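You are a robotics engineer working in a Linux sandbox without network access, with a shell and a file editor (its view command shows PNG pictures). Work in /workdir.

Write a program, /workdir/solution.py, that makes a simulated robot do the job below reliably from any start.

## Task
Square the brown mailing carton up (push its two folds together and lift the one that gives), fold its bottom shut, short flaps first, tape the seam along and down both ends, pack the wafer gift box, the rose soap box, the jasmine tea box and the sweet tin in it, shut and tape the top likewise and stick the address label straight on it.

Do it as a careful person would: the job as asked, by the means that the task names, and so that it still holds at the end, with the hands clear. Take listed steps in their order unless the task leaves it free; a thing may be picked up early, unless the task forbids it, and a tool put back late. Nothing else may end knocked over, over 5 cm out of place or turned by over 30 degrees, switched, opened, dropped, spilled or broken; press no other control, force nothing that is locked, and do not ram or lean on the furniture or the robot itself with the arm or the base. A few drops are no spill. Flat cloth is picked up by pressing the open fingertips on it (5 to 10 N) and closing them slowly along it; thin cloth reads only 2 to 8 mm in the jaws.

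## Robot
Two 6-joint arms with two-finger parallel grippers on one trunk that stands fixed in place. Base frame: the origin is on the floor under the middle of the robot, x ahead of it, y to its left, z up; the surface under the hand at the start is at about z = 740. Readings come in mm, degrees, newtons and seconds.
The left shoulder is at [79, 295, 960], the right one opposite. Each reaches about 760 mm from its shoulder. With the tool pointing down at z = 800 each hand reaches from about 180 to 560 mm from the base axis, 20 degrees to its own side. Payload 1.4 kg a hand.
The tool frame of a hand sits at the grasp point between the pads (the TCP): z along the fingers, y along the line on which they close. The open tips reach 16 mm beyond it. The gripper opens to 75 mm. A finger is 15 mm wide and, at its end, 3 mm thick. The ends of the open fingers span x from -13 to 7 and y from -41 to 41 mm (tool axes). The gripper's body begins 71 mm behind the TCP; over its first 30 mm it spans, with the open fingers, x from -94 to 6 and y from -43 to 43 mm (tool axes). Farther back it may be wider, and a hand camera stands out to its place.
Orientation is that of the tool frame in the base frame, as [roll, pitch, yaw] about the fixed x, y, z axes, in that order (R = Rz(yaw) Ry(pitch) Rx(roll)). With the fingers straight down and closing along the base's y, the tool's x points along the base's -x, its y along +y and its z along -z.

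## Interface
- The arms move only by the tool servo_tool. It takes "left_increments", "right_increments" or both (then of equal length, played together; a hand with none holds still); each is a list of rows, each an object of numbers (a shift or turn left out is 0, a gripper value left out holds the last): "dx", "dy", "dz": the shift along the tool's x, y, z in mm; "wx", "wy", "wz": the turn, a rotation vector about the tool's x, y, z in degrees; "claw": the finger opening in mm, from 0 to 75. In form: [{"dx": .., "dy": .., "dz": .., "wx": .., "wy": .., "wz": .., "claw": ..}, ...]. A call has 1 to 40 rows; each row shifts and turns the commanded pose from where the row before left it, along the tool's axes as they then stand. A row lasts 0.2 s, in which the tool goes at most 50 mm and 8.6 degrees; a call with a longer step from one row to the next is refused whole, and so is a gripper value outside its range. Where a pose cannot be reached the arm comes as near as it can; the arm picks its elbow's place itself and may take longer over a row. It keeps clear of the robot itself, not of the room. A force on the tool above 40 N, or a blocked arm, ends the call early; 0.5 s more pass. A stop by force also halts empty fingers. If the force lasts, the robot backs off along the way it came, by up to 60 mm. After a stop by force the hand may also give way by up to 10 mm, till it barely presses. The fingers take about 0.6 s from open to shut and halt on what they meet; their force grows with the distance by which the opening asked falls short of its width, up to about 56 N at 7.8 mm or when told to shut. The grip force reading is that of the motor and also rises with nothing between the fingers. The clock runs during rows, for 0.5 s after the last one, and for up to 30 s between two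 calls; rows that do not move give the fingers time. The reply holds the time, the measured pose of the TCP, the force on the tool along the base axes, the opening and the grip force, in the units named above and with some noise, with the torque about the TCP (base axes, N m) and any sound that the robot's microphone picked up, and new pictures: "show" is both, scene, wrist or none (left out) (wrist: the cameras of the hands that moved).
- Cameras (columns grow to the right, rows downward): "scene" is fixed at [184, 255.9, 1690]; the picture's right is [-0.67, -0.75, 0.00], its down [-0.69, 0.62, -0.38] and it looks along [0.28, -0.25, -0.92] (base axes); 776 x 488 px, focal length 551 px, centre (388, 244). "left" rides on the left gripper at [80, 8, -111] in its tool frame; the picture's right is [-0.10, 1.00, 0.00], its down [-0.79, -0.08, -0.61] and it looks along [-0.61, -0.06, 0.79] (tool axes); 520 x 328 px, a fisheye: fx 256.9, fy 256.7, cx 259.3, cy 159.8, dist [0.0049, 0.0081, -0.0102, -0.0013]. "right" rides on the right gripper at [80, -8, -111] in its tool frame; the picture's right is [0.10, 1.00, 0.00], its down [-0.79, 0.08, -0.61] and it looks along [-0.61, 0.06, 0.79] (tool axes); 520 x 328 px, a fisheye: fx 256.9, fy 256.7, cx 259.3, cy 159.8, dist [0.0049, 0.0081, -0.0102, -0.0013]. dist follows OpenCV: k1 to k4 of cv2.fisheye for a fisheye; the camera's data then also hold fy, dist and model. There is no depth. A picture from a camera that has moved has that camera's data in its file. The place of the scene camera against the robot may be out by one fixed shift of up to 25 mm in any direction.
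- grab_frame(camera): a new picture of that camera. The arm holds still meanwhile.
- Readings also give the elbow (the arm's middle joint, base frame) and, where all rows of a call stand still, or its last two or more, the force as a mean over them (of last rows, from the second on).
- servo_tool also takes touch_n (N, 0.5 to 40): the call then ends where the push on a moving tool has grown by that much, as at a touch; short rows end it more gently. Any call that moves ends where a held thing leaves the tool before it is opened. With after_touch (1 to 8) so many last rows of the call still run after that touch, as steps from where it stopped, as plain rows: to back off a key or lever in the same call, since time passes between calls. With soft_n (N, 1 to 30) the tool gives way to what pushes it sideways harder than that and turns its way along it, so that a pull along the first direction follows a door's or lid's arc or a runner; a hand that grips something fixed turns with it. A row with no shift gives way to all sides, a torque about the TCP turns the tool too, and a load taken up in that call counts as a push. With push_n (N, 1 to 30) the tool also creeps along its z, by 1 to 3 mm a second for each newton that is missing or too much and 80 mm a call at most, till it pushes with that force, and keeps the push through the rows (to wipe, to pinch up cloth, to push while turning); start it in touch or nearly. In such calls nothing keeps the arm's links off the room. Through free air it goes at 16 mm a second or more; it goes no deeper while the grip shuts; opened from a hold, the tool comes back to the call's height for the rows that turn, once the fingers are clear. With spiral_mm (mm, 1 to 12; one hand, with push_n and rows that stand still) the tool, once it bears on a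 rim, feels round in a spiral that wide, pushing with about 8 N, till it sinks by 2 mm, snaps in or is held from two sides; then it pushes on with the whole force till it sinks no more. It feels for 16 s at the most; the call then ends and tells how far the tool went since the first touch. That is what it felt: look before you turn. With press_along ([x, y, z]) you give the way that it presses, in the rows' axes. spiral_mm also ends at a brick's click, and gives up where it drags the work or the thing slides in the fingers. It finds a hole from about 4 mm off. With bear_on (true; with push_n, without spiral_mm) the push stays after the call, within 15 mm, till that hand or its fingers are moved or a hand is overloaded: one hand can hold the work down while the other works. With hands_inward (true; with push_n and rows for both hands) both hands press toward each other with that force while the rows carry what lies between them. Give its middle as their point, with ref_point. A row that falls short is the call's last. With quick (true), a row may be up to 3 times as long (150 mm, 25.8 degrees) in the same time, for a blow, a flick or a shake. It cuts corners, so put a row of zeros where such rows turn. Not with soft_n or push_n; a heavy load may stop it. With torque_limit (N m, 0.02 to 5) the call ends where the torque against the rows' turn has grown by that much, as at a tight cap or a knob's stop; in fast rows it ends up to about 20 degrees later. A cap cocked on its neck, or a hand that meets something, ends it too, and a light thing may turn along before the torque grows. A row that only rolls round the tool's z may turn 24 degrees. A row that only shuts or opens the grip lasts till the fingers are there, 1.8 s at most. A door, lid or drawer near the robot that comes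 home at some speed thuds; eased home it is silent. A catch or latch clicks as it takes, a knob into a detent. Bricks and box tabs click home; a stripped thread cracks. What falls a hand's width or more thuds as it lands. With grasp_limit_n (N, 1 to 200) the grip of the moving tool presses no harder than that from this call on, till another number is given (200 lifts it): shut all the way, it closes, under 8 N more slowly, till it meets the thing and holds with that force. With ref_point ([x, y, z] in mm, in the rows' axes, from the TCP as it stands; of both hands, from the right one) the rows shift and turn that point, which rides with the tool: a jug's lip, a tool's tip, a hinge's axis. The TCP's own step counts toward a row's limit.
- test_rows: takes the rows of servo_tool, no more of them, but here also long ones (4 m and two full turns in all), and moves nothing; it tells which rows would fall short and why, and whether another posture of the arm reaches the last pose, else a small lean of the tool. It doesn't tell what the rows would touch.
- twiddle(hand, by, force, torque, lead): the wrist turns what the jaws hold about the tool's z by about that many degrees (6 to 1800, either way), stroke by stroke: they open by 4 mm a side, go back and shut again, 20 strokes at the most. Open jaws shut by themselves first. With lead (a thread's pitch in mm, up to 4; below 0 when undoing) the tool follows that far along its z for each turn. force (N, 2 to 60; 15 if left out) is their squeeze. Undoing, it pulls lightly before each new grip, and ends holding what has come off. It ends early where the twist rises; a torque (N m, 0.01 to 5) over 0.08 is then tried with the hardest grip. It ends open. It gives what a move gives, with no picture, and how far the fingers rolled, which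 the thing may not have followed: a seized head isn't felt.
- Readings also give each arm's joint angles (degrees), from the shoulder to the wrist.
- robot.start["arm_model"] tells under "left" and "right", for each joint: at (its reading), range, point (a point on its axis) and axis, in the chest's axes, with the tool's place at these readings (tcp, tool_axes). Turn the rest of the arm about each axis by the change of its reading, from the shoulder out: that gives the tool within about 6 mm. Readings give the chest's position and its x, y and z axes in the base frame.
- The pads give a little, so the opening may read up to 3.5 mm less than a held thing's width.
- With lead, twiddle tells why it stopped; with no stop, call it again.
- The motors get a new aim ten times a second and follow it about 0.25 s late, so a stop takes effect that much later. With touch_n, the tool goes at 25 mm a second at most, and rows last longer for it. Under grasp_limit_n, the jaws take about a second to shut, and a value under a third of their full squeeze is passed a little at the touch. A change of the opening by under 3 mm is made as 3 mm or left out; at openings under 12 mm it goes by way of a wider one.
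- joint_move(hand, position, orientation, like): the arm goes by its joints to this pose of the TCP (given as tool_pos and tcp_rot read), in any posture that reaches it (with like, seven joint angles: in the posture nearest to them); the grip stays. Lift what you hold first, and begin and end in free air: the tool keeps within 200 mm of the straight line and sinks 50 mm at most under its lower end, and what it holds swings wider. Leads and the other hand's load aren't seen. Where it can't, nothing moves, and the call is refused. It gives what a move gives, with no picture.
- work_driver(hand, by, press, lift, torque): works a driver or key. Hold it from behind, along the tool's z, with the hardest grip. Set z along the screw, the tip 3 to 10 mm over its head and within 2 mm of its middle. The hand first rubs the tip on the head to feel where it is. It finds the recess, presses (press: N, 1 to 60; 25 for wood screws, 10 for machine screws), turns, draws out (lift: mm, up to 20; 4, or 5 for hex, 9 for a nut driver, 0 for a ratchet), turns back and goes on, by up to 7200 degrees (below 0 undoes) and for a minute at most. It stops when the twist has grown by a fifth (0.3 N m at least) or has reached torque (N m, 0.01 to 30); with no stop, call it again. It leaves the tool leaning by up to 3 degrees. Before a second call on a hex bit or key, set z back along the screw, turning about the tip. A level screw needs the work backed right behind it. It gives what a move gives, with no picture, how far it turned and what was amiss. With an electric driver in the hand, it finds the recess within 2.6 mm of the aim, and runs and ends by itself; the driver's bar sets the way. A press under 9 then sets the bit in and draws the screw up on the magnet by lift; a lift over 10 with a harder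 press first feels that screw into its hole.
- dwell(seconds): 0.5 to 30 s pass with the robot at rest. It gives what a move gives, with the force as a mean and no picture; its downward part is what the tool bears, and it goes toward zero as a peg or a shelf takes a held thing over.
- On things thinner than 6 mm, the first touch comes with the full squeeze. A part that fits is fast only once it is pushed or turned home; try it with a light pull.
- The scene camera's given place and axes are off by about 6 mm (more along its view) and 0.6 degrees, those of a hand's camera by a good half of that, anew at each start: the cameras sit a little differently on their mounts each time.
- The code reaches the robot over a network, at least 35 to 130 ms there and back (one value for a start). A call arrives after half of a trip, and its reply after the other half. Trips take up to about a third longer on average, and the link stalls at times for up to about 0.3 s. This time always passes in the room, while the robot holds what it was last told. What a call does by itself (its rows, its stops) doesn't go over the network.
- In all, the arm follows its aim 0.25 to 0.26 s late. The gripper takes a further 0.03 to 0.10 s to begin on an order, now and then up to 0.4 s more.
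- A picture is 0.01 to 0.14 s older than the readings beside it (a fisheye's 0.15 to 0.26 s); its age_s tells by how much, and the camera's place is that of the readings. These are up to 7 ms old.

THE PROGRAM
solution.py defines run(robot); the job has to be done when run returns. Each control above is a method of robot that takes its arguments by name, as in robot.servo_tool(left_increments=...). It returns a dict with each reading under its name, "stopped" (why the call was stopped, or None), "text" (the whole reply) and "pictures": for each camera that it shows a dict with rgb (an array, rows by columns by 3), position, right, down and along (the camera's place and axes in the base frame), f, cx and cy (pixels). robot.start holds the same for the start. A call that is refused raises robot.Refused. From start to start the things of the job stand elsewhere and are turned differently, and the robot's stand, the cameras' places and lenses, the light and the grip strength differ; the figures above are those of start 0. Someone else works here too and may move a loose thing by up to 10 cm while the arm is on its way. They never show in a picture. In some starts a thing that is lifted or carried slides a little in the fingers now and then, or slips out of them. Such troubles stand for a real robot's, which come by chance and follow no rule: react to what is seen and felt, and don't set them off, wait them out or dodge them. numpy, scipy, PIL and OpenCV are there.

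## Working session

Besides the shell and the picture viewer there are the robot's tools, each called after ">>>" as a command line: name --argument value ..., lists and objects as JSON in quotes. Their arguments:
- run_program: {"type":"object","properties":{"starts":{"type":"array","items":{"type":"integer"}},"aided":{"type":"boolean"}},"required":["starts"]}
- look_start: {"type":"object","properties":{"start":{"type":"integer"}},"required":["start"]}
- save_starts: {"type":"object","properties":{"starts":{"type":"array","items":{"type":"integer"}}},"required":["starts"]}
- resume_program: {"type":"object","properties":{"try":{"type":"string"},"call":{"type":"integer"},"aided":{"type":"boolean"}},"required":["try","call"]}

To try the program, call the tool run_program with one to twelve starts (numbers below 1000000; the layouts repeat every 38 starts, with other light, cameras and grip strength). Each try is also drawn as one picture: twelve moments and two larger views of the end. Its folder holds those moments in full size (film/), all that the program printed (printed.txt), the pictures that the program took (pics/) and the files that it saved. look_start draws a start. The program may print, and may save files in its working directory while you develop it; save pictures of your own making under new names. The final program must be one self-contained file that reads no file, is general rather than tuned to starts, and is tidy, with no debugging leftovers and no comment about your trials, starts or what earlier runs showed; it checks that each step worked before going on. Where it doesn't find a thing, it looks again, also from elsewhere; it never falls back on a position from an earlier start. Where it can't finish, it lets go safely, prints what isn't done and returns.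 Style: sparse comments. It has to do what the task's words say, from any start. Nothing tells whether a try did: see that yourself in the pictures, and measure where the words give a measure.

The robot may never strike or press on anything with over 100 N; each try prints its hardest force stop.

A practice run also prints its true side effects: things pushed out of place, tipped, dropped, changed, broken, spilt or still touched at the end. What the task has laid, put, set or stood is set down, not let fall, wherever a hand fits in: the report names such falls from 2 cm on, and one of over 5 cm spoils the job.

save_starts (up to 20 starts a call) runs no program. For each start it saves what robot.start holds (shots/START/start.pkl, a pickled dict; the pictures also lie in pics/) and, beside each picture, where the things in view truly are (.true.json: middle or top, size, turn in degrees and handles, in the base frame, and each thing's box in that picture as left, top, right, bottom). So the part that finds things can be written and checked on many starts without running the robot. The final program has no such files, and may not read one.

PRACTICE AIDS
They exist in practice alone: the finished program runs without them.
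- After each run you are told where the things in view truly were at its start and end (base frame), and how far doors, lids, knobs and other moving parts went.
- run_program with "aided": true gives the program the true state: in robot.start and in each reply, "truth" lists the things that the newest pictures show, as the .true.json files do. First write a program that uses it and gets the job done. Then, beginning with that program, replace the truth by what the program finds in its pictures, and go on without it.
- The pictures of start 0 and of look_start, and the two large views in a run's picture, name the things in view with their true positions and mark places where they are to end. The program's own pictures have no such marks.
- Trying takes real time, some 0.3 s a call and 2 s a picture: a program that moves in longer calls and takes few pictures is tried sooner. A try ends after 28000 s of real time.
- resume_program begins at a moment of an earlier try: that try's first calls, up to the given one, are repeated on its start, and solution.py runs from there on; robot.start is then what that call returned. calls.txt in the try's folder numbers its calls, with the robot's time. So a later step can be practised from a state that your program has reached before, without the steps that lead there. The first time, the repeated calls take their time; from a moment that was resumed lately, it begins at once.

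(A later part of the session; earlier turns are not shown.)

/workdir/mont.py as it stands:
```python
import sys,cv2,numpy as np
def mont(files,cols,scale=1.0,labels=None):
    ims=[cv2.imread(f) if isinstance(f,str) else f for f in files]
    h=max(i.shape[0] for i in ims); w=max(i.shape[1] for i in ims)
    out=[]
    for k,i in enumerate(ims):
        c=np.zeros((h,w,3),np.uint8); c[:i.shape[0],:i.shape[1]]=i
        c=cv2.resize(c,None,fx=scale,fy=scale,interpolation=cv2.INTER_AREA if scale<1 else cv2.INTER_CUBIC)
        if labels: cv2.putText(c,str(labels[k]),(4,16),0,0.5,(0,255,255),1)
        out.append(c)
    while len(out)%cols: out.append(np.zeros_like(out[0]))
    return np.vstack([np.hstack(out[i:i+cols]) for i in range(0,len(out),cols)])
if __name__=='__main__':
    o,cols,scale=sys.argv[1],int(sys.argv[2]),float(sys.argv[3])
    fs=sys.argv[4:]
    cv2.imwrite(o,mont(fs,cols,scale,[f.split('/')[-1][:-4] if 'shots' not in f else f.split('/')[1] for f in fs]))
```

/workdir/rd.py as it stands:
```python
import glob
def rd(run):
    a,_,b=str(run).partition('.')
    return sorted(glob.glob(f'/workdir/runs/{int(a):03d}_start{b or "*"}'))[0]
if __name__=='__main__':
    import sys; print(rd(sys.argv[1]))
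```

```bash
cd /workdir && cat src/carton.py src/tape.py
```

```text
# ---------------------------------------------------------------- making up the carton

WORK_YAW = 20
LOOSE = (8, 10, 10, 10, 10)


class Folder(Bench):
    """Erects the carton, folds its flaps and turns it."""

    def find_spot(self):
        """A place within good reach of both hands where the carton can be turned round."""
        circle = rz(np.arange(0, 360, 15))[:, :, 0]

        def rate(p):
            room = min(self.elbow_room(p + 135 * circle, "flat carton", "gun"), self.on_table(p + 110 * circle))
            return min(room, 25) + 3 * min(room, 0) - 0.12 * norm((p - (420, -50, TABLE)) * (1, 0.6, 1))

        self.spot = placed(*max(vec(*product(range(330, 500, 10), range(-260, 80, 10), [TABLE])), key=rate)[:2], WORK_YAW)

    def packing_spot(self):
        """The work spot, with the carton's long side facing the right shoulder."""
        x, y = self.spot[:2, 3]
        return placed(x, y, atan(y + 300, x - 60) - 3)

    def carton(self, shape=None, guess=None):
        """Looks at the carton with the hands out of the way."""
        if shape:
            self.note("carton", self.eyes.places["carton"] if guess is None else guess, shape)
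        self.park(*HANDS)
        return self.look("carton")

    def square_up(self):
        """The carton only gives if the fingertips push level with its creases, so the jaws are opened to suit."""
        arms = self.arms
        fold = {LEFT: HALF_L, RIGHT: -HALF_L - 2 * HALF_W}
        crease = {LEFT: 3.5, RIGHT: 8.0}
        level = dict.fromkeys(HANDS, 0.0)
        slide = 70

        def opening(h, style):
            return max(crease[h] / sin(style[1]) - 6, 0)

        def finger(h, style, inward, z=0, angle=0):
            (x, roll, lean), r, late = style, opening(h, style) / 2 + 3, max(angle - 30, 0) / 60
            inward, roll = inward + SIDE[h] * slide * late, roll + (38 - roll) * late
            if h == RIGHT:
                inward, z = inward + 2 * HALF_W * (1 - cos(angle)), z + 2 * HALF_W * sin(angle) - angle / 6
            elif late:
                z += 4
            at = (x, fold[h] - SIDE[h] * (inward - r * cos(roll)), level[h] + z + r * sin(roll))
            return F @ tips(at, down(0, lean * late, -SIDE[h] * roll))

        def pushing(h, inward, angle, force):
            T = finger(h, style[h], inward, 0, angle)
            return pressing(h, T, -SIDE[h] * force * F[:3, 1] - 2 * UP * (angle <= 30 * (h == LEFT)))

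        def rate(h, style):
            poses = [finger(h, style, -14), finger(h, style, 5), finger(h, style, 0, 0, 90)]
            room = arms.ease(h, poses, ("table", "flat carton"), opening(h, style), other=False)
            return min(room, 8) - 0.1 * abs(style[1] - 22) - 0.05 * abs(style[2])

        def styles(x):
            return {h: max(product([x], (16, 22, 30), (0, 15, -15)), key=lambda s: rate(h, s)) for h in HANDS}

        def span():
            return (arms.at(LEFT) - arms.at(RIGHT))[:3, 3] @ F[:3, 1]

        for _ in range(4):
            F = planned = self.eyes.places["flat carton"]
            style = choose(map(styles, (0, 15, -15, 30, -30)), lambda s: min(rate(h, s[h]) for h in HANDS), "get at the folds", 4)
            for h in HANDS:
                arms.travel(h, finger(h, style[h], -14, 60), claw=opening(h, style[h]), rest=1)
            F = self.look("flat carton")
            if near(F, planned, 15, 5) and all(near(arms.aim[h], finger(h, style[h], -14, 60), 40, 10) for h in HANDS):
                break
        arms.move({h: [finger(h, style[h], -14, z) for z in (50, 12)] for h in HANDS})
        arms.move({h: pressing(h, finger(h, style[h], -14, -2), -3 * UP) for h in HANDS}, speed=40, rest=1)
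        level = {h: (arms.at(h) - finger(h, style[h], 0))[2, 3] for h in HANDS}
        arms.move({h: [pushing(h, 0, 0, 0), pushing(h, 10, 0, 2)] for h in HANDS}, speed=40, rest=1)
        flat = span()
        arms.move({h: [pushing(h, 5, a, n) for a, n in ((10, 5), (22, 9), (30, 13))] for h in HANDS}, speed=70, rest=1)
        print('level', level, 'gave', flat - span())
        if flat - span() < 21:
            arms.move({h: [pushing(h, 0, 0, 0), finger(h, style[h], -14, 60)] for h in HANDS}, speed=70)
            raise Trouble("the carton did not give")
        arms.move({h: [pushing(h, 3, a, n) for a, n in ((45, 8), (60, 5), (75, 4), (90, 3))] for h in HANDS}, speed=70)
        self.forget("flat carton")
        self.note("carton", F @ pose((0, -slide, 0)), carton_shape("lying"))
        self.break_creases(style[RIGHT][0], style[RIGHT][2], level[RIGHT])

    def break_creases(self, x, lean, level):
        """Presses the opened carton over the other way, so that it springs back to square."""
        arms, F = self.arms, self.eyes.places["carton"]

        def corner(angle, force, above=0):
            roll = np.interp(angle, (90, 135), (35, 14))
            y = -HALF_L - 2 * HALF_W * cos(angle) + 38 - 24 * cos(roll)
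            z = level + 2 * BOARD + 2 * HALF_W * sin(angle) - 22 * sin(roll) + above
            return pressing(RIGHT, F @ tips((x, y, z), down(0, lean, roll)), force * (0.25 * sin(angle) ** 4 * F[:3, 1] - UP))

        arms.go(RIGHT, corner(88, 0, 8), claw=44, speed=60, rest=1)
        arms.go(RIGHT, [corner(90, 5), corner(94, 11)], speed=60)
        arms.go(LEFT, shifted(arms.at(LEFT), F[:3, :3] @ vec(0, 45, 50)), speed=80)
        self.note("carton", F, carton_shape("lying", shear=10))
        self.park(LEFT)
        arms.go(RIGHT, [corner(a, n) for a, n in ((108, 11), (122, 10), (135, 9))], speed=70, rest=20)
        arms.go(RIGHT, [corner(a, n) for a, n in ((128, 5), (115, 4), (100, 2), (90, 0))] + [corner(85, 0, 45)], speed=90)
        self.note("carton", F, carton_shape("lying", leeway=(15, 1, 1, 1, 1)))

    def stand_up(self, end):
        """Takes the lying carton by its upper near flap, and stands it on its far end at the work spot."""
        arms, F = self.arms, self.carton()
        heel = vec(RIM[end] - WALL / 2, 0, 0)
        spot = self.spot if end == "bottom" else self.packing_spot()
        upright = spot @ pose((-OUT_W, 0, 0), ry(90)) @ pose(-heel)
        shear = self.eyes.shapes["carton"].angles[0]

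        def pinch(body, bend, slant, y, out=0):
            z = vec(cos(slant), sin(slant), 0)
            hinge = body @ pose((-WALL / 2, y + 2 * HALF_W * sin(shear), 2 * HALF_W * cos(shear) + 1.5 * BOARD), ry(bend))
            return hinge @ pose((-58 - out, 0, 0), axes(z, np.sign(slant) * np.cross(z, UP)))

        def path(steep, slant, y):
            first, last = pinch(F, steep, slant, y), pinch(upright, 0, slant, y)
            poses = []
            for s, lift in zip((0, 0.15, 0.3, 0.5, 0.7, 0.85, 1), (15, 15, 20, 30, 35, 35, 35)):
                bend = max(steep - 90 * s, 3)
                yaw = s * wrap(heading(spot) - heading(F))
                T = pinch(F @ pose(UP * lift, rz(yaw)) @ about(heel, ry(90 * s)), bend, slant, y)
                T[:2, 3] = blend(first, last, s)[:2, 3]
                poses.append(T)
            return poses + [last]

        def entry(steep, slant, y):
            T = pose(pinch(F, 0, slant, y)[:3, 3], pinch(F, steep, slant, y)[:3, :3])
            return [shifted(T, F[:3, :3] @ vec(x, 0, z)) for x, z in ((-40, 70), (-40, 16), (-3, 12))]

        def leave(steep, slant, y):
            return pose(pinch(upright, -2, slant, y, 42)[:3, 3], pinch(upright, -30, slant, y)[:3, :3])

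        def rate(option):
            y, steep, slant, hand = option
            way = steep, -SIDE[hand] * slant, y
            return arms.ease(hand, entry(*way) + path(*way) + [leave(*way)], ("carton",), 60, other=False)

        y, steep, slant, hand = choose(product((0, -20, 20), (25, 35, 45), (45, 32, 58), (RIGHT, LEFT)), rate, "stand the carton up", 4)
        way = steep, -SIDE[hand] * slant, y
        arms.travel(hand, entry(*way)[0], claw=60)
        arms.go(hand, entry(*way)[1:], speed=70)
        if not 0.8 < arms.grip(hand, 0, grasp_limit_n=200) < 9:
            arms.go(hand, entry(*way)[::-1], claw=60, speed=70)
            raise Trouble("the flap is not in the fingers")
        arms.go(hand, path(*way)[:-1], speed=120, turn=25)
        arms.go(hand, path(*way)[-1], speed=40, rest=1)
        arms.grip(hand, 55)
        arms.go(hand, leave(*way), speed=120)
        self.note("carton", spot, carton_shape(end, leeway=(15, 3, 3, 3, 3)))

    def fold_short(self, end):
        """Both hands pinch the short flaps to square the carton, then push them far enough in that they stay level."""
        arms, S = self.arms, self.carton()
        hinge, deepest = RIM[end] - BOARD, 148 if end == "bottom" else 140
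        shear = self.eyes.shapes["carton"].angles[0]

        def finger(h, lean, angle, opening, frame=self.spot, shear=0):
            roll, r = np.interp(angle, (0, 45), (0, 20)), 50
            out = BOARD / 2 + np.interp(opening, (0, 8), (0, BOARD / 2))
            at = (-28, SIDE[h] * (HALF_L - r * sin(angle) + out * cos(angle)) - 28 * sin(shear), hinge + r * cos(angle) + out * sin(angle))
            return frame @ tips(at, down(shear, lean, -SIDE[h] * roll)) @ pose((0, -SIDE[h] * opening / 2, 0))

        def folding(h, angle, force):
            return pressing(h, finger(h, lean, angle, 30), force * (self.spot[:3, :3] @ vec(0, -SIDE[h] * cos(angle), -sin(angle))))

        def above(h, lean):
            return raised(finger(h, lean + 20 * (end == "bottom"), 0, 0, S, shear), 44)

        def rate(lean):
            return arms.ease_both({h: np.array([above(h, lean)] + [finger(h, lean, a, 30) for a in (0, 30, 60, 90, deepest)])
                                   for h in HANDS}, ("carton",), 30)

        lean = choose((10, 15, 20, 25, 30, 0), rate, "fold the short flaps")
        for h in (RIGHT, LEFT):
            arms.travel(h, above(h, lean), claw=70)
        arms.move({h: finger(h, lean, 0, 0, S, shear) for h in HANDS}, speed=100)
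        arms.move(dict(arms.aim), claw=0, grasp_limit_n=200)
        arms.move({h: finger(h, lean, 0, 0) for h in HANDS}, speed=70, rest=1)
        self.note("carton", self.spot, carton_shape(end, (0, 85, 0, 85), LOOSE))
        arms.move({h: finger(h, lean, 0, 20) for h in HANDS}, claw=30, rest=2)
        stages = (8, 4), (18, 8), (35, 9), (60, 8), (90, 7), (115, 7), (135, 7), (deepest, 7)
        arms.move({h: [folding(h, *stage) for stage in stages] for h in HANDS}, speed=50, rest=40)
        arms.move({h: [finger(h, lean, 100, 30), raised(finger(h, lean + 20, 60, 30), 80)] for h in HANDS}, speed=120)

    def fold_long(self, end):
        """The left hand pinches the far flap and so steadies the carton while the right one folds the near flap.
        It ends holding both flaps down."""
        arms, S = self.arms, self.carton()

        def finger(h, angle, roll, opening, r=54, inward=0, downward=0):
            x, z = HALF_W - r * sin(angle) + BOARD * cos(angle), RIM[end] + r * cos(angle) + BOARD * sin(angle)
            T = S @ pose((SIDE[h] * x, SIDE[h] * 24, z), ry(-roll)) @ tips((-SIDE[h] * opening / 2, 0, 6), down(-90 * SIDE[h], lean[h]))
            return pressing(h, T, S[:3, :3] @ vec(-SIDE[h] * inward, -SIDE[h] * 0.3 * inward, -downward))

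        def folding(h, angle, roll, opening, r, force=8.5):
            return finger(h, angle, roll, opening, r, force * cos(angle), force * sin(angle))

        lean = dict.fromkeys(HANDS, 50)
        start = {LEFT: finger(LEFT, 0, 0, BOARD), RIGHT: finger(RIGHT, 0, 15, BOARD)}
        stages = (12, 10, 54), (30, 25, 54), (50, 38, 50), (70, 46, 45), (90, 52, 42), (90, 62, 42)
        paths = {LEFT: [finger(LEFT, b, b, BOARD, 54, 8.5 * cos(a)) for a, b, r in stages],
                 RIGHT: [folding(RIGHT, a, 15, 30, r) for a, b, r in stages]}
        choose([0], lambda o: arms.ease_both({h: np.array([raised(start[h], 45)] + paths[h]) for h in HANDS}, ("carton",), 30), "fold the long flaps")
        for h in HANDS:
            arms.travel(h, raised(start[h], 45), claw=50)
        arms.move(start, speed=100)
        arms.move({LEFT: start[LEFT], RIGHT: finger(RIGHT, 0, 15, 30)}, claw={LEFT: 0, RIGHT: 30}, speed=30, rest=2)
        arms.move(paths, speed=60, turn=25)
        arms.go(LEFT, [folding(LEFT, 62, 50, 32, 58, 6), folding(LEFT, 65, 20, 32, 58, 9)], claw=32, speed=80)
        arms.go(LEFT, [folding(LEFT, 75, 0, 32, 58, 11), folding(LEFT, 90, 0, 32, 58, 13)], speed=60, rest=20)
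        away = finger(RIGHT, 90, 15, 30, 42)
        arms.go(RIGHT, [away, shifted(away, S[:3, :3] @ vec(0, -80, 60))], speed=100)
        self.note("carton", S, carton_shape(end, (90,) * 4, (2, 6, 1, 6, 1)))

    def squeeze(self, middles, leans, half, force, roll, wide=0):
        """Both hands' paths for pressing on opposite walls while the middle between them moves."""
        paths = {}
        for h in HANDS:
            def finger(k, out=0):
                return middles[k] @ tips((0, SIDE[h] * (half + 3 + out), 0), down(0, leans[h][k], -SIDE[h] * roll))

            pressed = [pressing(h, finger(k), -SIDE[h] * force * T[:3, 1]) for k, T in enumerate(middles)]
            paths[h] = np.array([raised(finger(0, 20 + wide), 70), finger(0, 20 + wide), finger(0, 3), *pressed,
                                 finger(-1, 20), raised(finger(-1, 30), 25)])
        return paths

    def carry(self, paths):
        for h in HANDS:
            self.arms.travel(h, paths[h][0], claw=0)
        self.arms.move({h: p[1] for h, p in paths.items()}, speed=120)
        self.arms.move({h: p[2:-2] for h, p in paths.items()}, speed=70, turn=30, rest=1)
        pic('scene')
        self.arms.move({h: p[-2:] for h, p in paths.items()}, speed=120)

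    def turn(self, yaw):
        """Turns the carton at the work spot till it heads that way. A squeeze sets it square to the fingers."""
        for _ in range(8):
            S = self.carton()
            height = min(self.eyes.shapes["carton"].rim - 30, 135)
            wanted = wrap(yaw - heading(S) - 30) + 30
            if abs(wanted) < 12 and near(S, self.spot, 35, 360):
                return self.note("carton", S @ pose(R=rz(180 * (cos(yaw) < 0))))

            def stroke(option):
                _, line, first, last, half = option
                lines = np.linspace(first, last, 8)
                middles = pose(np.linspace(S[:3, 3], self.spot[:3, 3], 8) + height * UP, rz(lines))
                leans = {h: 8 - 0.45 * SIDE[h] * lines for h in HANDS}
                return self.squeeze(middles, leans, half, 7, 22, (half + 25) / cos(first - line) - half - 25)

            options = []
            for quarter, limit in product(range(4), (46, 40, 34, 28)):
                line = wrap(heading(S) + 90 * quarter)
                first, last = np.clip((line, line + wanted), -limit, limit)
                if abs(first - line) < (36 if quarter % 2 else 24):
                    options.append((abs(line + wanted - last), line, first, last, OUT_W if quarter % 2 else OUT_L))
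            option = choose(sorted(options, key=lambda o: o[0] + 0.1 * abs(o[1])),
                            lambda o: self.arms.ease_both(stroke(o), ("carton",), 0), "turn the carton", 3)
            self.carry(stroke(option))
            self.note("carton", pose(self.spot[:3, 3], rz(option[3] - option[1]) @ S[:3, :3]))
        raise Trouble("the carton will not turn")

    def tip_over(self):
        """Lifts the carton by the near top corners of its ends, so that it swings, and lays it on its far side."""
        S = self.carton()
        pivot, edge = vec(-56, 0, 146), vec(OUT_W, 0, 0)
        tilts, lifts = vec(0, 8, 20, 35, 50, 62, 75, 90), (0, 3, 6, 10, 10, 2, 0, 0)

        def swing(option):
            leans, yaw, back = option
            goal = pose(self.spot[:3, 3], rz(yaw)) @ pose((-back, 0, 0))
            middles = [blend(S, goal, min(tilt / 50, 1)) @ pose(apply(about(edge, ry(tilt)), pivot) + lift * UP)
                       for tilt, lift in zip(tilts, lifts)]
            leans = dict.fromkeys(HANDS, np.interp(tilts, (0, 50, 90), leans))
            return self.squeeze(middles, leans, OUT_L, 9, 28), goal @ pose((OUT_W + HALF_TUBE, 0, 0))

        paths, lying = swing(choose(product(((30, -10, 0), (25, 0, 10), (20, 10, 20)), (15, 0, -15, -30), (170,)),
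                                    lambda o: self.arms.ease_both(swing(o)[0], ("carton",), 0), "turn the carton over"))
        self.carry(paths)
        self.note("carton", lying, carton_shape("tipped"))


# ---------------------------------------------------------------- taping

TAPING_GRIP = pose(HANDLE, down(180, -20))
PRESS, DRAG = 6.5, 1.0


def gun_load(grip):
    balls = vec((141, -51, 44, 14), (141, -51, 16, 14), (115, -35, 15, 16), (*ROLL, 30), (-138, -21, 30, 18),
                (-105, -21, 30, 18), *[(*(ROLL + rz(a) @ (28, 0, 0)), 28) for a in range(0, 360, 60)])
    balls[:, :3] = apply(inv(grip), balls[:, :3])
    return dict(balls=balls, weight=4.5, middle=apply(inv(grip), (15, 0, 30)))


def gun_at(S, y, z, angle):
    """The gun upright over the seam with its roller's axle at y, z and its handle raised by angle."""
    return S @ pose((0, y, z), rx(angle) @ vec((0, 0, -1), (-1, 0, 0), (0, 1, 0))) @ pose(-ROLLER)


class Taper(Folder):
    """Works the tape gun with the right hand, while the left one holds the carton."""

    gun_home = None

    def shift_gun(self, goals):
        """Lays the gun down at the first of the goals that can be reached."""
        def rate(T, lean):
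            tool = T @ pose(HANDLE, down(0, lean))
            return self.arms.ease(RIGHT, [tool, raised(tool, 75)], ("gun", "table"), 56, other=False)

        def plan(T):
            nonlocal goal
            goal, lean = choose(((G, lean) for G in goals() for lean in (12, 25, 0)),
                                lambda o: min(rate(T, o[1]), rate(*o)), "move the tape gun")
            return RIGHT, pose(HANDLE, down(0, lean))

        goal = None
        self.pick("gun", plan, 22, 200, gun_load)
        if self.gun_home is None:
            self.gun_home = self.arms.load[RIGHT]["taken"]
        self.put(RIGHT, goal)

    def gun_handy(self, T):
        poses = [T @ TAPING_GRIP, raised(T @ TAPING_GRIP, 75)]
        return self.arms.ease(RIGHT, poses, ("gun", "table"), 56, other=False)

    def ready_gun(self):
        """Lays the gun so that it can be gripped the way that taping needs."""
        G = self.eyes.places["gun"]

        def goals():
            moves = sorted(product(range(-240, 121, 30), range(-150, 91, 30), range(0, 131, 10)),
                           key=lambda m: np.hypot(m[0], m[1]) + m[2])
            for x, y, turn in moves:
                T = shifted(G, (x, y, 0)) @ about(ROLL, rz(turn))
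                if self.gun_handy(T) > 11 and self.room_for("gun", T) > 20:
                    yield T

        if self.gun_handy(G) < 2 or self.room_for("gun", G) < 5:
            self.shift_gun(goals)

    def return_gun(self):
        for _ in range(3):
            if self.gun_home is None or near(self.look("gun"), self.gun_home, 25, 12):
                return
            self.shift_gun(lambda: [self.gun_home])
        raise Trouble("the tape gun is not back in its place")

    def take_gun(self):
        self.pick("gun", lambda T: (RIGHT, TAPING_GRIP), 22, 200, gun_load)
        if self.gun_home is None:
            self.gun_home = self.arms.load[RIGHT]["taken"]

    def roller(self, y, z, angle=88, inward=0, downward=0):
        S = self.eyes.places["carton"]
        grip = self.arms.load[RIGHT]["grip"]
        return pressing(RIGHT, gun_at(S, y, z, angle) @ grip, inward * S[:3, 1] - downward * UP, apply(inv(grip), ROLLER))

    def roller_at(self):
        return apply(inv(self.eyes.places["carton"]) @ self.arms.at(RIGHT) @ inv(self.arms.load[RIGHT]["grip"]), ROLLER)

    def roll(self, path, speed=50, **options):
        """Leads the gun along, and counts how often the tape is heard to run."""
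        self.arms.go(RIGHT, path, speed=speed, **options)
        return (self.arms.reading.get("heard") or "").count("rip")

    def cut(self, y, top):
        self.roll([self.roller(y, top + 12, 95), self.roller(y - 60, top + 105, 105)], 150)
        if "snap" not in (self.arms.reading.get("heard") or ""):
            self.roll(self.roller(y - 120, top + 105, 105), 150)

    def tack(self, end):
        """A short strip holds the flaps shut, which frees the left hand."""
        arms, top = self.arms, RIM[end] + 14
        self.take_gun()
        arms.travel(RIGHT, self.roller(-97, top + 45))
        runs = self.roll([self.roller(-97, top + 5), self.roller(-97, top, 88, 0, PRESS)], rest=1)
        runs += self.roll([self.roller(y, top, 88, DRAG, PRESS) for y in (-80, -55, -30)])
        self.cut(-30, top)
        if runs < 2:
            raise Trouble("the tape did not take")
        arms.go(LEFT, shifted(arms.at(LEFT), 60 * UP + 40 * self.eyes.places["carton"][:3, 1]), speed=100)

    def tape(self, end):
        """Runs a strip up the right end and along the seam, while the left hand braces the other end."""
        arms, S = self.arms, self.eyes.places["carton"]
        rim, top, wall = RIM[end], RIM[end] + 14, -OUT_L - 12

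        def brace(lean, out=0, above=0):
            return S @ tips((0, OUT_L + out - 30 * cos(25), rim + BOARD + above - 30 * sin(25)), down(0, lean, -25))

        def both(*stages, **options):
            arms.move({RIGHT: [self.roller(y, z, 92, n) for y, z, n in stages],
                       LEFT: [pressing(LEFT, brace(lean), -9 * UP - 0.7 * n * S[:3, 1]) for y, z, n in stages]}, **options)

        if not arms.load[RIGHT]:
            self.take_gun()
        arms.travel(RIGHT, self.roller(wall - 35, rim - 20, 92))
        lean = choose((0, 12, 24), lambda l: arms.ease(LEFT, [brace(l), brace(l, 14, 50)], ("carton",), 60), "brace the carton")
        arms.travel(LEFT, brace(lean, 14, 50), claw=60)
        arms.move({LEFT: [brace(lean, 14, 5), pressing(LEFT, brace(lean, 8), -5 * UP)],
                   RIGHT: self.roller(wall - 20, rim - 68, 92)}, speed=70)
        both((wall - 4, rim - 68, 0), (wall, rim - 68, 5.5), speed=60, rest=1)
        both(*[(wall, z, 5.5) for z in (rim - 48, rim - 28, rim - 6)], speed=40)
        edge = self.roller_at()[1] + 4
        both((edge - 8, rim + 2, 3), (edge - 4, top + 12, DRAG), (edge + 6, top + 12, DRAG), speed=60, rest=1)
        self.roll([self.roller(edge + 6, top, 88, DRAG, n) for n in (0, PRESS)], 80)
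        pic('scene')
        if self.roller_at()[2] < top - 12:
            raise Trouble("the roller did not get over the edge")
        along = self.roll([self.roller(y, top, 88, DRAG, PRESS) for y in (-70, -35, -10)])
        arms.go(LEFT, [brace(lean, 8), brace(lean, 20, 50)], speed=100)
        self.park(LEFT)
        along += self.roll([self.roller(y, top, 88, DRAG, PRESS) for y in (25, 60, edge + 200)])
        self.cut(edge + 200, top)
        print('runs', along)
        self.put(RIGHT, arms.load[RIGHT]["taken"])
```

```bash
cd /workdir && cat src/pack.py src/job.py src/dbg.py src/x.py xb.py dry.py dev.py; cat o.sh crop.py ed.py
```

```text
# ---------------------------------------------------------------- packing

# Row (far, near), side (left, right), and how far along the seam the good and the fingers are from the middle.
SLOTS = {"wafer gift box": (1, 1, 46, 41), "rose soap box": (-1, 1, 54, 42),
         "jasmine tea box": (-1, -1, 54, 42), "sweet tin": (1, -1, 48, 48)}


class Packer(Taper):
    """Puts the goods into the open carton with the right hand, in two rows."""

    def good_grip(self, name, yaw, lean, along=0, roll=0, skew=0):
        return pose((0, 0, 0), rz(yaw)) @ tips((along, 0, GOODS[name][2] - 15), down(skew, lean, roll))

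    def packing_grip(self, name, yaw):
        """The hand only fits into the carton with its camera's side raised."""
        _, _, middle, fingers = SLOTS[name]
        return self.good_grip(name, yaw, -fingers / 2.05, middle - fingers)

    def good_ease(self, name, hand, tool):
        return self.arms.ease(hand, [tool, raised(tool, 75)], (name,), 75, other=False)

    def take_good(self, name, plan):
        length, width, height, _ = GOODS[name]

        def load(grip):
            middles = apply(inv(grip), list(product((17 - length / 2, 0, length / 2 - 17), (-10, 10), [height / 2])))
            return dict(balls=np.c_[middles, np.full(6, 22)], weight=1, middle=middles.mean(0))

        return self.pick(name, plan, width, 12, load)

    def way_in(self, name, side, tilt):
        """From above the carton's middle, where the flaps leave most room, down to the good's place."""
        row, _, y, _ = SLOTS[name]
        x, y, z, roll = vec((tilt, y - 18, 205, tilt), (tilt, y - 14, 150, 0.7 * tilt), (0, y - 7, 100, 0), (22 * row, y - 5, 72, 15 * row),
                            (34 * row, y - 3, 54, 15 * row), (34 * row, y, 15, 15 * row)).T
        return self.eyes.places["carton"] @ pose(np.c_[x, side * y, z], ry(-roll)) @ self.packing_grip(name, -90 * side)

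    def grip_yaws(self, name):
        return range(0, 360, 180 if GOODS[name][0] > GOODS[name][1] else 30)

    def direct_grip(self, name, T):
        """The best grip for taking a good from there straight into the carton, after its rating."""
        grips = [self.packing_grip(name, yaw) for yaw in self.grip_yaws(name)]
        return max(((self.good_ease(name, RIGHT, T @ grip), grip) for grip in grips), key=lambda pair: pair[0])

    def bring_near(self, name):
        """Fetches a good, askew and by its end if need be, to a place from which it can be packed."""
        end = 22 - GOODS[name][0] / 2
        manners = sorted(product((0, end), (0, 10, -10, 20, -20, 30, -30), (0, 12, -12, 24, -24)),
                         key=lambda m: (m[0] != 0) + abs(m[1]) ** 1.5 + abs(m[2]) ** 1.5)

        def plan(T):
            nonlocal grip, goal
            (along, roll, skew), lean, hand, yaw = choose(
                product(manners, (10, 30, 42, 50), (RIGHT, LEFT), self.grip_yaws(name)),
                lambda o: self.good_ease(name, o[2], T @ self.good_grip(name, o[3], o[1], *o[0])), "fetch the " + name, 1.5)
            grip = self.good_grip(name, yaw, lean, along)
            spots = sorted(product(range(200, 640, 35), range(-560, 520, 35)), key=lambda p: norm(T[:2, 3] - p))
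            places = (placed(*p, turn) for p in spots if self.room_for(name, placed(*p, 0)) > -15 for turn in range(0, 360, 20))

            def rate(P):
                score = self.good_ease(name, hand, P @ grip) + 3
                score = min(score, self.room_for(name, P) / 2 - 3) if score > 0 else score - 50
                return min(score, self.direct_grip(name, P)[0] + 2) if score > 0 else score - 50

            goal = choose(places, rate, "set the %s down" % name)
            return hand, self.good_grip(name, yaw, lean, along, roll, skew)

        grip = goal = None
        hand, _ = self.take_good(name, plan)
        self.arms.load[hand]["grip"] = grip
        self.put(hand, goal)

    def pack(self, name):
        arms, side = self.arms, SLOTS[name][1]
        self.carton()
        tilt = choose((8, 14, 20), lambda t: arms.ease(RIGHT, self.way_in(name, side, t), ("carton",)), "reach into the carton")
        if self.direct_grip(name, self.look(name))[0] < 2:
            self.bring_near(name)

        def plan(T):
            score, grip = self.direct_grip(name, T)
            if score < -2:
                raise Trouble("the %s is out of reach" % name)
            return RIGHT, grip

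        self.take_good(name, plan)
        path = self.way_in(name, side, tilt)
        arms.travel(RIGHT, path[0])
        arms.go(RIGHT, path[1:-1], speed=90)
        arms.go(RIGHT, path[-1], speed=60, rest=1)
        print('   at', (inv(self.eyes.places["carton"]) @ arms.at(RIGHT))[:3, 3], 'for', (inv(self.eyes.places["carton"]) @ path[-1])[:3, 3])
        pic('scene', RIGHT)
        arms.load[RIGHT] = None
        arms.grip(RIGHT, GOODS[name][1] + 7)
        arms.go(RIGHT, path[-2::-1], speed=120)


# ---------------------------------------------------------------- the job

class Job(Packer):
    def steps(self):
        yield self.survey,
        yield self.find_spot,
        yield self.square_up,
        for end in RIM:
            yield self.stand_up, end
            yield self.ready_gun,
            if end == "top":
                yield from product([self.pack], GOODS)
            yield self.fold_short, end
            yield self.fold_long, end
            yield self.tack, end
            yield self.tape, end
            yield self.turn, WORK_YAW + 180
            yield self.tape, end
            if end == "bottom":
                yield self.tip_over,
        yield self.return_gun,


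import pickle,builtins,base64,traceback,time,copy
_out=open('out.txt','w')
def print(*a): builtins.print(*a,file=_out,flush=True)
np.set_printoptions(precision=1,suppress=True,linewidth=170)
STATE=None
TRUTH={}
def short(n): return n.replace('brown mailing carton','c')
class Proxy:
    def __init__(s,r):
        s.r=r; s.start=r.start; s.Refused=r.Refused; s.log=[]; s.job=None; s.quiet=False
    def snap(s):
        j=s.job
        if j is None: return None
        return copy.deepcopy({n:{k:v for k,v in o.__dict__.items() if k not in('robot','room','arms','eyes','reading','shapes','take_stock','glance','survey')} for n,o in parts(j).items()}|dict(shape=(CS[0],j.eyes.shapes['carton'].angles) if 'carton' in j.eyes.shapes else None))
    def note(s,r):
        s.log.append(dict(r))
        if r.get('pictures') and r.get('truth'):
            f={short(t['name']):t for t in r['truth']}; TRUTH.update(f)
            for t in f.values(): t['call']=len(s.log)-1
            print('    T',' '.join('%s=%d'%(''.join(w[0] for w in n.split()[1:]),t['now']) for n,t in sorted(f.items()) if 'now' in t),*['%s %s %s %s;'%(n[:8],np.int_(t.get('centre',t.get('top'))),t.get('yaw'),t.get('tilt','')) for n,t in f.items() if n in WATCH])
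    def __getattr__(s,name):
        def call(**k):
            if s.log and s.log[-1] is not None: s.log[-1].setdefault('state',s.snap())
            r=getattr(s.r,name)(**k)
            if name=='servo_tool':
                st=[f.name for f in traceback.extract_stack() if f.name not in('call','send','move','go','run','main','<lambda>','attempt')][-2:]
                for h in HANDS:
                    if h+'_increments' in k:
                        print('#%d'%len(s.log),'/'.join(st),h[0],'t',r['t'],np.int_(np.round(r[h+'_tool_pos'])),'e',np.int_(np.round(vec(*r[h+'_tool_pos'])-s.job.arms.aim[h][:3,3])),'F',vec(*(r.get(h+'_mean force') or r[h+'_contact_force'])),'op',r[h+'_opening'])
            extra=[l[:220] for l in r['text'].split('\n') if l and not l.startswith(('left_','right_','chest','t:','left joints','right joints','stops so far')) and 'png' not in l]
            if extra: print('  TEXT',extra)
            s.note(r); gun_report(s.job,r)
            return r
        return call
WATCH=['c inside']
def parts(j): return dict(job=j,**{n:getattr(j,n) for n in('arms','room','eyes') if hasattr(j,n)})
def mark(name):
    P.log[-1]['state']=P.snap(); print('=== %s at call %d%s'%(name,len(P.log)-1,'' if 't' in P.log[-1] else ' (no readings)'))
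def pic(*cams):
    for c in cams: P.grab_frame(camera=c)
def run(robot):
    global P
    P=Proxy(robot)
    st=pickle.loads(base64.b64decode(STATE)) if STATE else None
    if st: P.log=[None]*st['n']; P.start=dict(st['reading'],**robot.start); TRUTH.update(st['truth'])
    P.note(P.start)
    j=P.job=Job(P)
    if st:
        for n,o in parts(j).items(): o.__dict__.update(st['state'].get(n,{}))
        if st['state'].get('shape'):
            (a,k),an=st['state']['shape']; j.eyes.shapes['carton']=carton_shape(*a,**k); j.eyes.shapes['carton'].angles=an
    try: main(j)
    except Exception: print(traceback.format_exc()[-1500:])
    finally:
        mark('end'); pickle.dump(P.log,open('log.pkl','wb'))
VERB=[False]; LOUD=[]
_ease=Arms.ease
def ease(s,hand,poses,skip=(),opening=None,held=None,other=True):
    v=_ease(s,hand,poses,skip,opening,held,other)
    if VERB[0]:
        q,sp=solve(hand,np.reshape(poses,(-1,4,4))); k=int(np.argmin(sp)); b=s.balls(hand,q,opening,held)
        G={n:np.min([block_gap(x,b[0])-b[1] for x in S],0) for n,S in s.room.solids.items() if n not in skip and S}
        n=min(G,key=lambda n:G[n].min())
        print('      ease %s %.0f: spare %.0f at %d %s; %s %.0f at %s; other %.0f'%(hand,v,sp[k],k,np.int_(q[k]),n,G[n].min(),np.int_(np.unravel_index(G[n].argmin(),G[n].shape)),balls_gap(b,s.balls(OTHER[hand])).min() if other else 999))
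    return v
Arms.ease=ease
_choose=choose
def choose(options,rate,what,enough=6):
    t=time.time(); R=[]
    def r(o): R.append((rate(o),o)); return R[-1][0]
    VERB[0]=what in LOUD
    try: return _choose(options,r,what,enough)
    finally:
        sc,ch=max(R,key=lambda p:p[0],default=(-99,None))
        f=lambda c:'T(%d,%d,%d,%d)'%(*c[:3,3],heading(c)) if isinstance(c,np.ndarray) and c.shape==(4,4) else '('+' '.join(map(f,c))+')' if isinstance(c,(tuple,list)) else str(c)
        print('   chose',what,'%.1f'%sc,f(ch)[:100],'(%d, %.1fs)'%(len(R),time.time()-t))
        if sc<0 and R: VERB[0]=True; rate(ch)
        VERB[0]=False
CS=[None]; _cs=carton_shape
def carton_shape(*a,**k): CS[0]=(a,k); return _cs(*a,**k)
def steps(j,upto=99):
    for i,(f,*a) in enumerate(j.steps()):
        if getattr(j,'done',0)<=i<upto:
            f(*a); j.done=i+1; mark('%d %s %s done'%(i,f.__name__,a))
def gun_report(j,r):
    ld=j.arms.load[RIGHT]
    if not ld or ld['name']!='gun' or 'carton' not in j.eyes.places: return
    S=j.eyes.places['carton']; G=j.arms.at(RIGHT,r if 'left_tool_pos' in r else None)@inv(ld['grip'])
    def d(G):
        L=inv(S)@G; h=-L[:3,0]
        return '%s a %.0f side %.0f twist %.0f'%(apply(L,ROLLER),atan(h[2],h[1]),np.degrees(np.arcsin(h[0])),np.degrees(np.arcsin(L[0,1])))
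    t=[t for t in r.get('truth') or [] if t['name']=='red tape gun' and r.get('pictures')]
    s=''
    if t:
        t=t[0]
        def res(w):
            R=turned(w)@G[:3,:3]
            return [*(R@vec(-93,-17.3,0)+t['centre']-t['handles'][0]),1.5*np.hypot(R[0,0],R[1,0])*wrap(heading(R)-t['yaw']),1.5*(np.degrees(np.arccos(np.clip(R[2,2],-1,1)))-t.get('tilt',0)),*(0.15*w)]
        s='| true '+d(pose(t['centre'],turned(least_squares(res,np.zeros(3)+.1).x)@G[:3,:3])@pose((0,0,-29)))
    if G[2,3]>TABLE+70 and (s or 'left_tool_pos' in r): print('      gun',d(G),s)
def main(j):
    WATCH.append('address label')
    steps(j,2); a=j.arms
    F=j.eyes.places['flat carton']; D=j.eyes.places['feeder']
    def at(x,y,yaw,z=0): return F@pose((x,y-55,0),rz(yaw))@tips((0,0,10+z),down(90))
    a.travel(RIGHT,at(0,0,0,40),claw=75)
    for n in (4,10):
        a.go(RIGHT,[at(0,0,0,6),pressing(RIGHT,at(0,0,0),-n*UP)],speed=50,rest=1); pic('scene')
        a.go(RIGHT,pressing(RIGHT,at(20,-30,0),-n*UP),speed=40,rest=1); pic('scene')
        a.go(RIGHT,pressing(RIGHT,at(20,-30,15),-n*UP),speed=40,turn=15,rest=1); pic('scene')
        a.go(RIGHT,at(0,0,0,40))
    mark('dragged')
    def g(x=-60,z=0,tilt=45): return D@tips((x,0,75.5+z),ry(tilt)@axes((1,0,0),(0,1,0)))
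    print(a.ease(LEFT,[g(-100),g()],('feeder',),30))
    a.travel(RIGHT,D@pose((-75,-150,70),down(90,50)),claw=75)
    a.travel(LEFT,g(-100,35),claw=30)
    a.settle(LEFT,g(-90,2)); pic('scene','right','left')
    a.settle(LEFT,g(-60,2)); pic('right','left')
    a.go(LEFT,a.aim[LEFT]); mark('round')
    a.grip(LEFT,14); pic('right')
    a.grip(LEFT,0); pic('right','left')
    a.go(LEFT,a.aim[LEFT]); mark('pinched')
    for x,z in ((-70,10),(-85,30),(-85,70),(-85,110)):
        a.go(LEFT,g(x,z=z),speed=40); pic('right','left')
    a.go(LEFT,a.aim[LEFT])
import sys,pickle,glob,base64,os
src=''.join(open(f'src/{f}.py').read() for f in open('order.txt').read().split()+['dbg','x'])
if len(sys.argv)>1:
    d=__import__('rd').rd(sys.argv[1]); n=int(sys.argv[2])
    L=pickle.load(open(d+'/log.pkl','rb'))
    rd=[r for r in L[:n+1] if r and 'left_tool_pos' in r][-1]
    truth={t['name'].replace('brown mailing carton','c'):t for r in L[:n+1] if r and r.get('pictures') for t in r.get('truth') or []}
    st=dict(n=n,state=L[n]['state'],truth=truth,reading={k:v for k,v in rd.items() if k not in('pictures','state','truth')})
    src=src.replace('STATE=None','STATE=%r'%base64.b64encode(pickle.dumps(st)).decode()); print('resume',d,'t',rd['t'])
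compile(src,'solution.py','exec')
open('solution.py','w').write(src)
import sys,pickle,io,json,re,numpy as np
LAY=pickle.load(open('layouts.pkl','rb'))
src=open('solution.py').read().replace("_out=open('out.txt','w')","import io; _out=io.StringIO()").replace("pickle.dump(P.log,open('log.pkl','wb'))","pass")
for a in('flat - span() < 21','runs < 2','self.roller_at()[2] < top - 12'): src=src.replace(a,'False')
src=src.replace('edge = self.roller_at()[1] + 4','edge = wall + 4')
def dry(s,spot=None):
    ns={}; exec(compile(src,'solution.py','exec'),ns); lay=dict(LAY[s%38]); table=lay.pop('table')
    class Fake:
        Refused=type('Refused',(Exception,),{})
        def __init__(f):
            f.start=dict(pickle.load(open(f'shots/{s%38}/start.pkl','rb')))
            if ns['STATE']: f.start=pickle.loads(ns['base64'].b64decode(ns['STATE']))['reading']
            f.o=dict(f.start,stopped=None,text='',pictures={},heard='rip '*9+'snap'); f.T={h:ns['read_pose'](f.o,h) for h in('left','right')}
        def servo_tool(f,**k):
            for h in f.T:
                rows=k.get(h+'_increments',[]); worst=99
                for r in rows:
                    d=[r['dx'],r['dy'],r['dz']]; w=[r['wx'],r['wy'],r['wz']]
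                    assert np.linalg.norm(d)<=50 and np.linalg.norm(w)<=8.6,(d,w)
                    f.T[h]=f.T[h]@ns['pose'](d,ns['turned'](w)); worst=min(worst,ns['solve'](h,f.T[h])[1])
                    if 'claw' in r:
                        fr=sys._getframe(); wd=0
                        while fr and not wd: wd=fr.f_locals.get('width',0) if fr.f_code.co_name=='pick' else 0; fr=fr.f_back
                        f.o[h+'_opening']=r['claw'] or wd or 3
                if rows: n=len(rows)
                if worst<-1: ns['print']('DRY out of reach',h,round(worst,1),len(ns['P'].log))
                f.o[h+'_tool_pos']=f.T[h][:3,3]; f.o[h+'_tcp_rot']=ns['Rotation'].from_matrix(f.T[h][:3,:3]).as_euler('xyz',degrees=True)
            f.o['t']=round(f.o['t']+n*.2+.6,1)
            return dict(f.o)
        def grab_frame(f,**k): return dict(f.o)
        dwell=grab_frame
    def stock(j,r): j.eyes.places.update(lay); j.table=table
    ns['Bench'].take_stock=stock
    ns['Bench'].glance=lambda j,n,c=0,guess=None:dict(T=j.eyes.places[n],angles=j.eyes.shapes[n].angles,share=1,count=100)
    if spot: ns['Folder'].find_spot=lambda j:setattr(j,'spot',ns['placed'](*spot))
    if 'DRY' in ns: ns['DRY'](ns)
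    ns['run'](Fake()); j=ns['P'].job
    return ns['_out'].getvalue()+'spot %s'%(None if j.spot is None else j.spot[:2,3])
if __name__=='__main__':
    if len(sys.argv)==2:
        t=dry(int(sys.argv[1])).split('\n')
        print('\n'.join(l[:200] for l in t if not l.startswith('#'))); print([l for l in t if l.startswith('#')][-1:])
    else:
        for s in sys.argv[1:]:
            t=dry(int(s)).split('\n')
            print(s,t[-1],'steps',sum(l.startswith('===') for l in t)-1,'|',*[re.sub(r'\s+',' ',l)[:110]+' |' for l in t if re.search(r'^DRY|^Trouble|Error|^      ease',l)][-4:],flush=True)
import pickle,json,glob,os,sys
from mont import mont
from rd import rd
for _f in open('/workdir/order.txt').read().split():
    exec(compile(open(f'/workdir/src/{_f}.py').read(),f'src/{_f}.py','exec'))
np.set_printoptions(precision=1,suppress=True,linewidth=170)
def box_edges(c,size,yaw):
    P=np.array([[x,y,z] for x in(-1,1) for y in(-1,1) for z in(-1,1)])*np.array(size)/2
    P=P@rz(yaw).T+c
    return [(P[i],P[j]) for i in range(8) for j in range(i) if bin(i^j).count('1')==1]
def draw(v,edges,scale=2,img=None,col=(255,0,255),T=None):
    if img is None: img=cv2.resize(v.rgb[...,::-1],None,fx=scale,fy=scale,interpolation=cv2.INTER_CUBIC)
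    for a,b in edges:
        p=(v.project(np.linspace(a,b,12),T)+0.5)*scale-0.5
        cv2.polylines(img,[np.round(np.clip(p,-1e4,1e4)*16).astype(np.int32)],False,col,1,cv2.LINE_AA,4)
    return img
def truth0(s):
    T={}
    for c in ['scene','left','right']:
        for t in json.load(open(f'/workdir/shots/{s%38}/pics/000_{c}.true.json'))['things']: T[t['name']]=t
    return T
def load(run):
    return pickle.load(open(rd(run)+'/log.pkl','rb'))
def rectify(v,F,x0,x1,y0,y1,k=3,grid=20):
    xs=np.arange(x0,x1,1/k); ys=np.arange(y1,y0,-1/k)
    X,Y=np.meshgrid(xs,ys); p=v.project(apply(F,np.stack([X,Y,0*X],-1))).astype(np.float32)
    im=cv2.remap(np.uint8(np.clip(v.rgb[...,::-1]*255,0,255)),p[...,0],p[...,1],cv2.INTER_CUBIC)
    if grid:
        for x in range(int(np.ceil(x0/grid))*grid,x1,grid):
            for y in range(int(np.ceil(y0/grid))*grid,y1,grid): cv2.circle(im,(int((x-x0)*k),int((y1-y)*k)),1,(255,255,0),-1)
            cv2.putText(im,str(x),(int((x-x0)*k)-8,10),0,.35,(255,255,0))
        for y in range(int(np.ceil(y0/grid))*grid,y1,grid): cv2.putText(im,str(y),(0,int((y1-y)*k)+4),0,.35,(255,255,0))
    return im
def overlay(v,parts,poses,edges=None,scale=2,others=()):
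    im=np.uint8(np.clip(v.rgb[...,::-1]*255*(0.75+0.25*v.clear[...,None])+(1-v.clear[...,None])*vec(40,0,0),0,255))
    im=cv2.resize(im,None,fx=scale,fy=scale,interpolation=cv2.INTER_CUBIC)
    E=visible_edges(v,parts,poses,others)
    for p,o in zip(v.pixels(E[3]),E[5]): cv2.circle(im,tuple(np.int32(((p+.5)*scale-.5)*16)),20,(255,0,255) if o else (255,255,0),-1,cv2.LINE_AA,4)
    if edges is not None:
        for p in v.pixels(edges[3]): cv2.circle(im,tuple(np.int32(((p+.5)*scale-.5)*16)),14,(0,255,0),-1,cv2.LINE_AA,4)
    return im
LAY=pickle.load(open('/workdir/layouts.pkl','rb'))
def bare(s=None):
    class F: start=pickle.load(open('/workdir/shots/0/start.pkl','rb'))
    a=Arms(F,Room())
    if s is not None: a.room.solids.update({n:SHAPES[n].blocks(T) for n,T in LAY[s].items() if n not in('table','flat carton')})
    return a
def job_at(run,k):
    """Job with the state at call k, and that moment's views."""
    L=load(run); n=max(i for i in range(k+1) if L[i] and 'left_tool_pos' in L[i]); r=dict(L[n]); r['pictures']=dict(r.get('pictures') or {})
    for x in L[n+1:]:
        if 'left_tool_pos' in x: break
        r['pictures'].update(x['pictures'])
    class R: start=r
    j=Job(R); st=L[k]['state']
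    for n,o in dict(job=j,arms=j.arms,room=j.room,eyes=j.eyes).items(): o.__dict__.update(st.get(n,{}))
    if st.get('shape'):
        (a,kw),an=st['shape']; j.eyes.shapes['carton']=carton_shape(*a,**kw); j.eyes.shapes['carton'].angles=an
    return j,{c:j.eyes.view(c) for c in r['pictures']}
cat $(python3 /workdir/rd.py $1)/out.txt | grep -v "TEXT \['taken'\]" | sed 's/<module>.//; s/np.float64//g' | cut -c1-${2:-190}
import sys,glob,cv2
from mont import mont
# crop.py run cols scale name[:x0,y0,x1,y1]...
from rd import rd
d=rd(sys.argv[1])
ims=[];L=[];box=None
for a in sys.argv[4:]:
    n,_,b=a.partition(':')
    if b: box=[int(x) for x in b.split(',')]
    for f in sorted(glob.glob(d+'/pics/*'+n+'*.png')):
        i=cv2.imread(f)
        if box: i=i[box[1]:box[3],box[0]:box[2]]
        ims.append(i);L.append(f.split('/')[-1][:-4])
m=mont(ims,int(sys.argv[2]),float(sys.argv[3]),L); print(m.shape); cv2.imwrite('v/a.png',m)
def sub(f,a,b):
    f='/workdir/src/'+f+'.py'; s=open(f).read(); assert s.count(a)==1,(f,a,s.count(a)); open(f,'w').write(s.replace(a,b))
def swap(f,name,new):
    """replace the def/class called name"""
    import re
    f='/workdir/src/'+f+'.py'; L=open(f).read().split('\n')
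    I=[i for i,l in enumerate(L) if re.match(r' {0,4}(def|class) %s\b'%name,l)]; assert len(I)==1,(name,I); i=I[0]
    ind=len(L[i])-len(L[i].lstrip()); k=i+1
    while k<len(L) and (not L[k].strip() or len(L[k])-len(L[k].lstrip())>ind): k+=1
    while not L[k-1].strip(): k-=1
    L[i:k]=new.strip('\n').split('\n') if new else []; open(f,'w').write('\n'.join(L))
```

```bash
cd /workdir && sh o.sh 51 | tail -50; python3 crop.py 51 2 2 031_right:150,40,400,220 035_right 039_right 036_right; ls $(python3 rd.py 51)/pics | tail -15
```

```text
    T bbf=0 btf=0 bw=178 fbf=0 ftf=0 lbf=0 ltf=0 lw=2 rbf=0 rw=2 c inside [425  25 819] -100.0 ; address  [407 268 815] -96.0 0;
#13 _run_code/r t 37.4 [442 -15 813] e [-7 14  7] F [-5.1 -4.7 -0.7] op 74.9
#14 _run_code/r t 40.0 [440 -14 770] e [ 4 19 37] F [-0.3  0.7 11.5] op 74.9
    T bbf=0 btf=0 bw=178 fbf=0 ftf=0 lbf=0 ltf=0 lw=2 rbf=0 rw=2 c inside [425  25 818] -100.0 ; address  [407 268 815] -96.0 0;
#16 _run_code/r t 42.0 [444 -23 771] e [-6 42 37] F [-2.6  4.7 14.4] op 74.5
    T bbf=0 btf=0 bw=178 fbf=0 ftf=0 lbf=0 ltf=0 lw=2 rbf=0 rw=2 c inside [426  23 818] -100.0 ; address  [407 268 815] -96.0 0;
#18 _run_code/r t 43.9 [443 -33 772] e [-5 33 38] F [-3.   3.4 11.9] op 74.9
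    T bbf=0 btf=0 bw=178 fbf=0 ftf=0 lbf=0 ltf=0 lw=2 rbf=0 rw=2 c inside [426  23 818] -100.0 ; address  [407 268 815] -96.0 0;
#20 _run_code/r t 45.2 [442 -13 813] e [-7 16  7] F [-4.8 -4.2 -0.3] op 74.9
=== dragged at call 20
-1.248373609672484
#21 travel r t 47.5 [335 136 828] e [-9 15 18] F [ 3.   2.6 -1.9] op 74.9
#22 travel l t 51.2 [321 280 864] e [-4  4  2] F [ 2.1 -2.   0. ] op 30.6
#23 settle l t 52.4 [329 279 831] e [-6  4  2] F [-0.8  0.3  0.8] op 30.6
#24 settle l t 53.5 [329 279 827] e [-6  5  0] F [-1.4 -1.6  0.2] op 30.6
#25 settle l t 54.5 [329 279 829] e [-7  6 -1] F [ 0.3  0.6 -0.8] op 30.6
    T bbf=0 bw=178 fbf=0 ftf=0 lbf=0 ltf=0 lw=2 rbf=0 rw=2 c inside [427  23 818] -100.0 ; address  [407 268 815] -96.0 0;
    T bbf=0 btf=0 bw=178 fbf=0 ftf=0 lbf=0 ltf=0 lw=2 c inside [427  23 818] -100.0 ; address  [407 268 815] -96.0 0;
    T bbf=0 btf=0 bw=178 fbf=0 ftf=0 lbf=0 ltf=0 lw=2 c inside [427  23 818] -100.0 ; address  [407 268 815] -96.0 0;
#29 settle l t 56.0 [356 277 829] e [-8  6  0] F [-1.4 -1.1  0.8] op 30.6
#30 settle l t 57.0 [358 276 828] e [-9  6 -1] F [ 0.  -0.4 -0.7] op 30.6
    T bbf=0 btf=0 bw=178 fbf=0 ftf=0 lbf=0 ltf=0 lw=2 c inside [427  23 818] -100.0 ; address  [407 268 816] -96.0 0;
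    T bbf=0 btf=0 bw=178 fbf=0 ftf=0 lbf=0 ltf=0 lw=2 c inside [427  23 818] -100.0 ; address  [407 268 816] -96.0 0;
#33 _run_code/l t 58.0 [359 276 828] e [-9  6 -1] F [-0.6  0.7  0.2] op 30.6
=== round at call 33
#34 grip l t 59.0 [358 276 828] e [-9  6 -1] F [-0.5  0.3 -0. ] op 13.7
    T bbf=0 btf=0 bw=178 fbf=0 ftf=0 lbf=0 ltf=0 lw=2 c inside [427  23 818] -100.0 ; address  [407 268 821] -96.0 0;
#36 grip l t 60.0 [364 276 838] e [-3  6  8] F [-5.6 -0.1  4.2] op 0.4
  TEXT ['stopped in row 1 (left hand): the force on the tool passed its limit at 56 N (the readings are from after the stop); the commanded pose is now the measured one']
Traceback (most recent call last):
  File "solution.py", line 1666, in run
    try: main(j)
         ~~~~^^^
  File "solution.py", line 1735, in main
    a.grip(LEFT,0); pic('right','left')
    ~~~~~~^^^^^^^^
  File "solution.py", line 621, in grip
    self.go(hand, self.aim[hand], claw=opening, **options)
    ~~~~~~~^^^^^^^^^^^^^^^^^^^^^^^^^^^^^^^^^^^^^^^^^^^^^^^
  File "solution.py", line 618, in go
    return self.move({hand: path}, **options)
           ~~~~~~~~~^^^^^^^^^^^^^^^^^^^^^^^^^
  File "solution.py", line 592, in move
    if not self.send({h: t[first:first + 41] for h, t in track.items()}, claw, options):
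           ~~~~~~~~~^^^^^^^^^^^^^^^^^^^^^^^^^^^^^^^^^^^^^^^^^^^^^^^^^^^^^^^^^^^^^^^^^^^
  File "solution.py", line 615, in send
    raise Trouble(reply["stopped"] or "a pose was out of reach")
<run_path>.Trouble: stopped in row 1 (left hand): the force on the tool passed its limit at 56 N (the readings are from after the stop); the commanded pose is now the measured one

=== end at call 36
(720, 1000, 3)
020_scene.png
022_scene.json
022_scene.png
030_scene.json
030_scene.png
031_right.json
031_right.png
032_left.json
032_left.png
035_right.json
035_right.png
036_left.json
036_left.png
039_right.json
039_right.png
```

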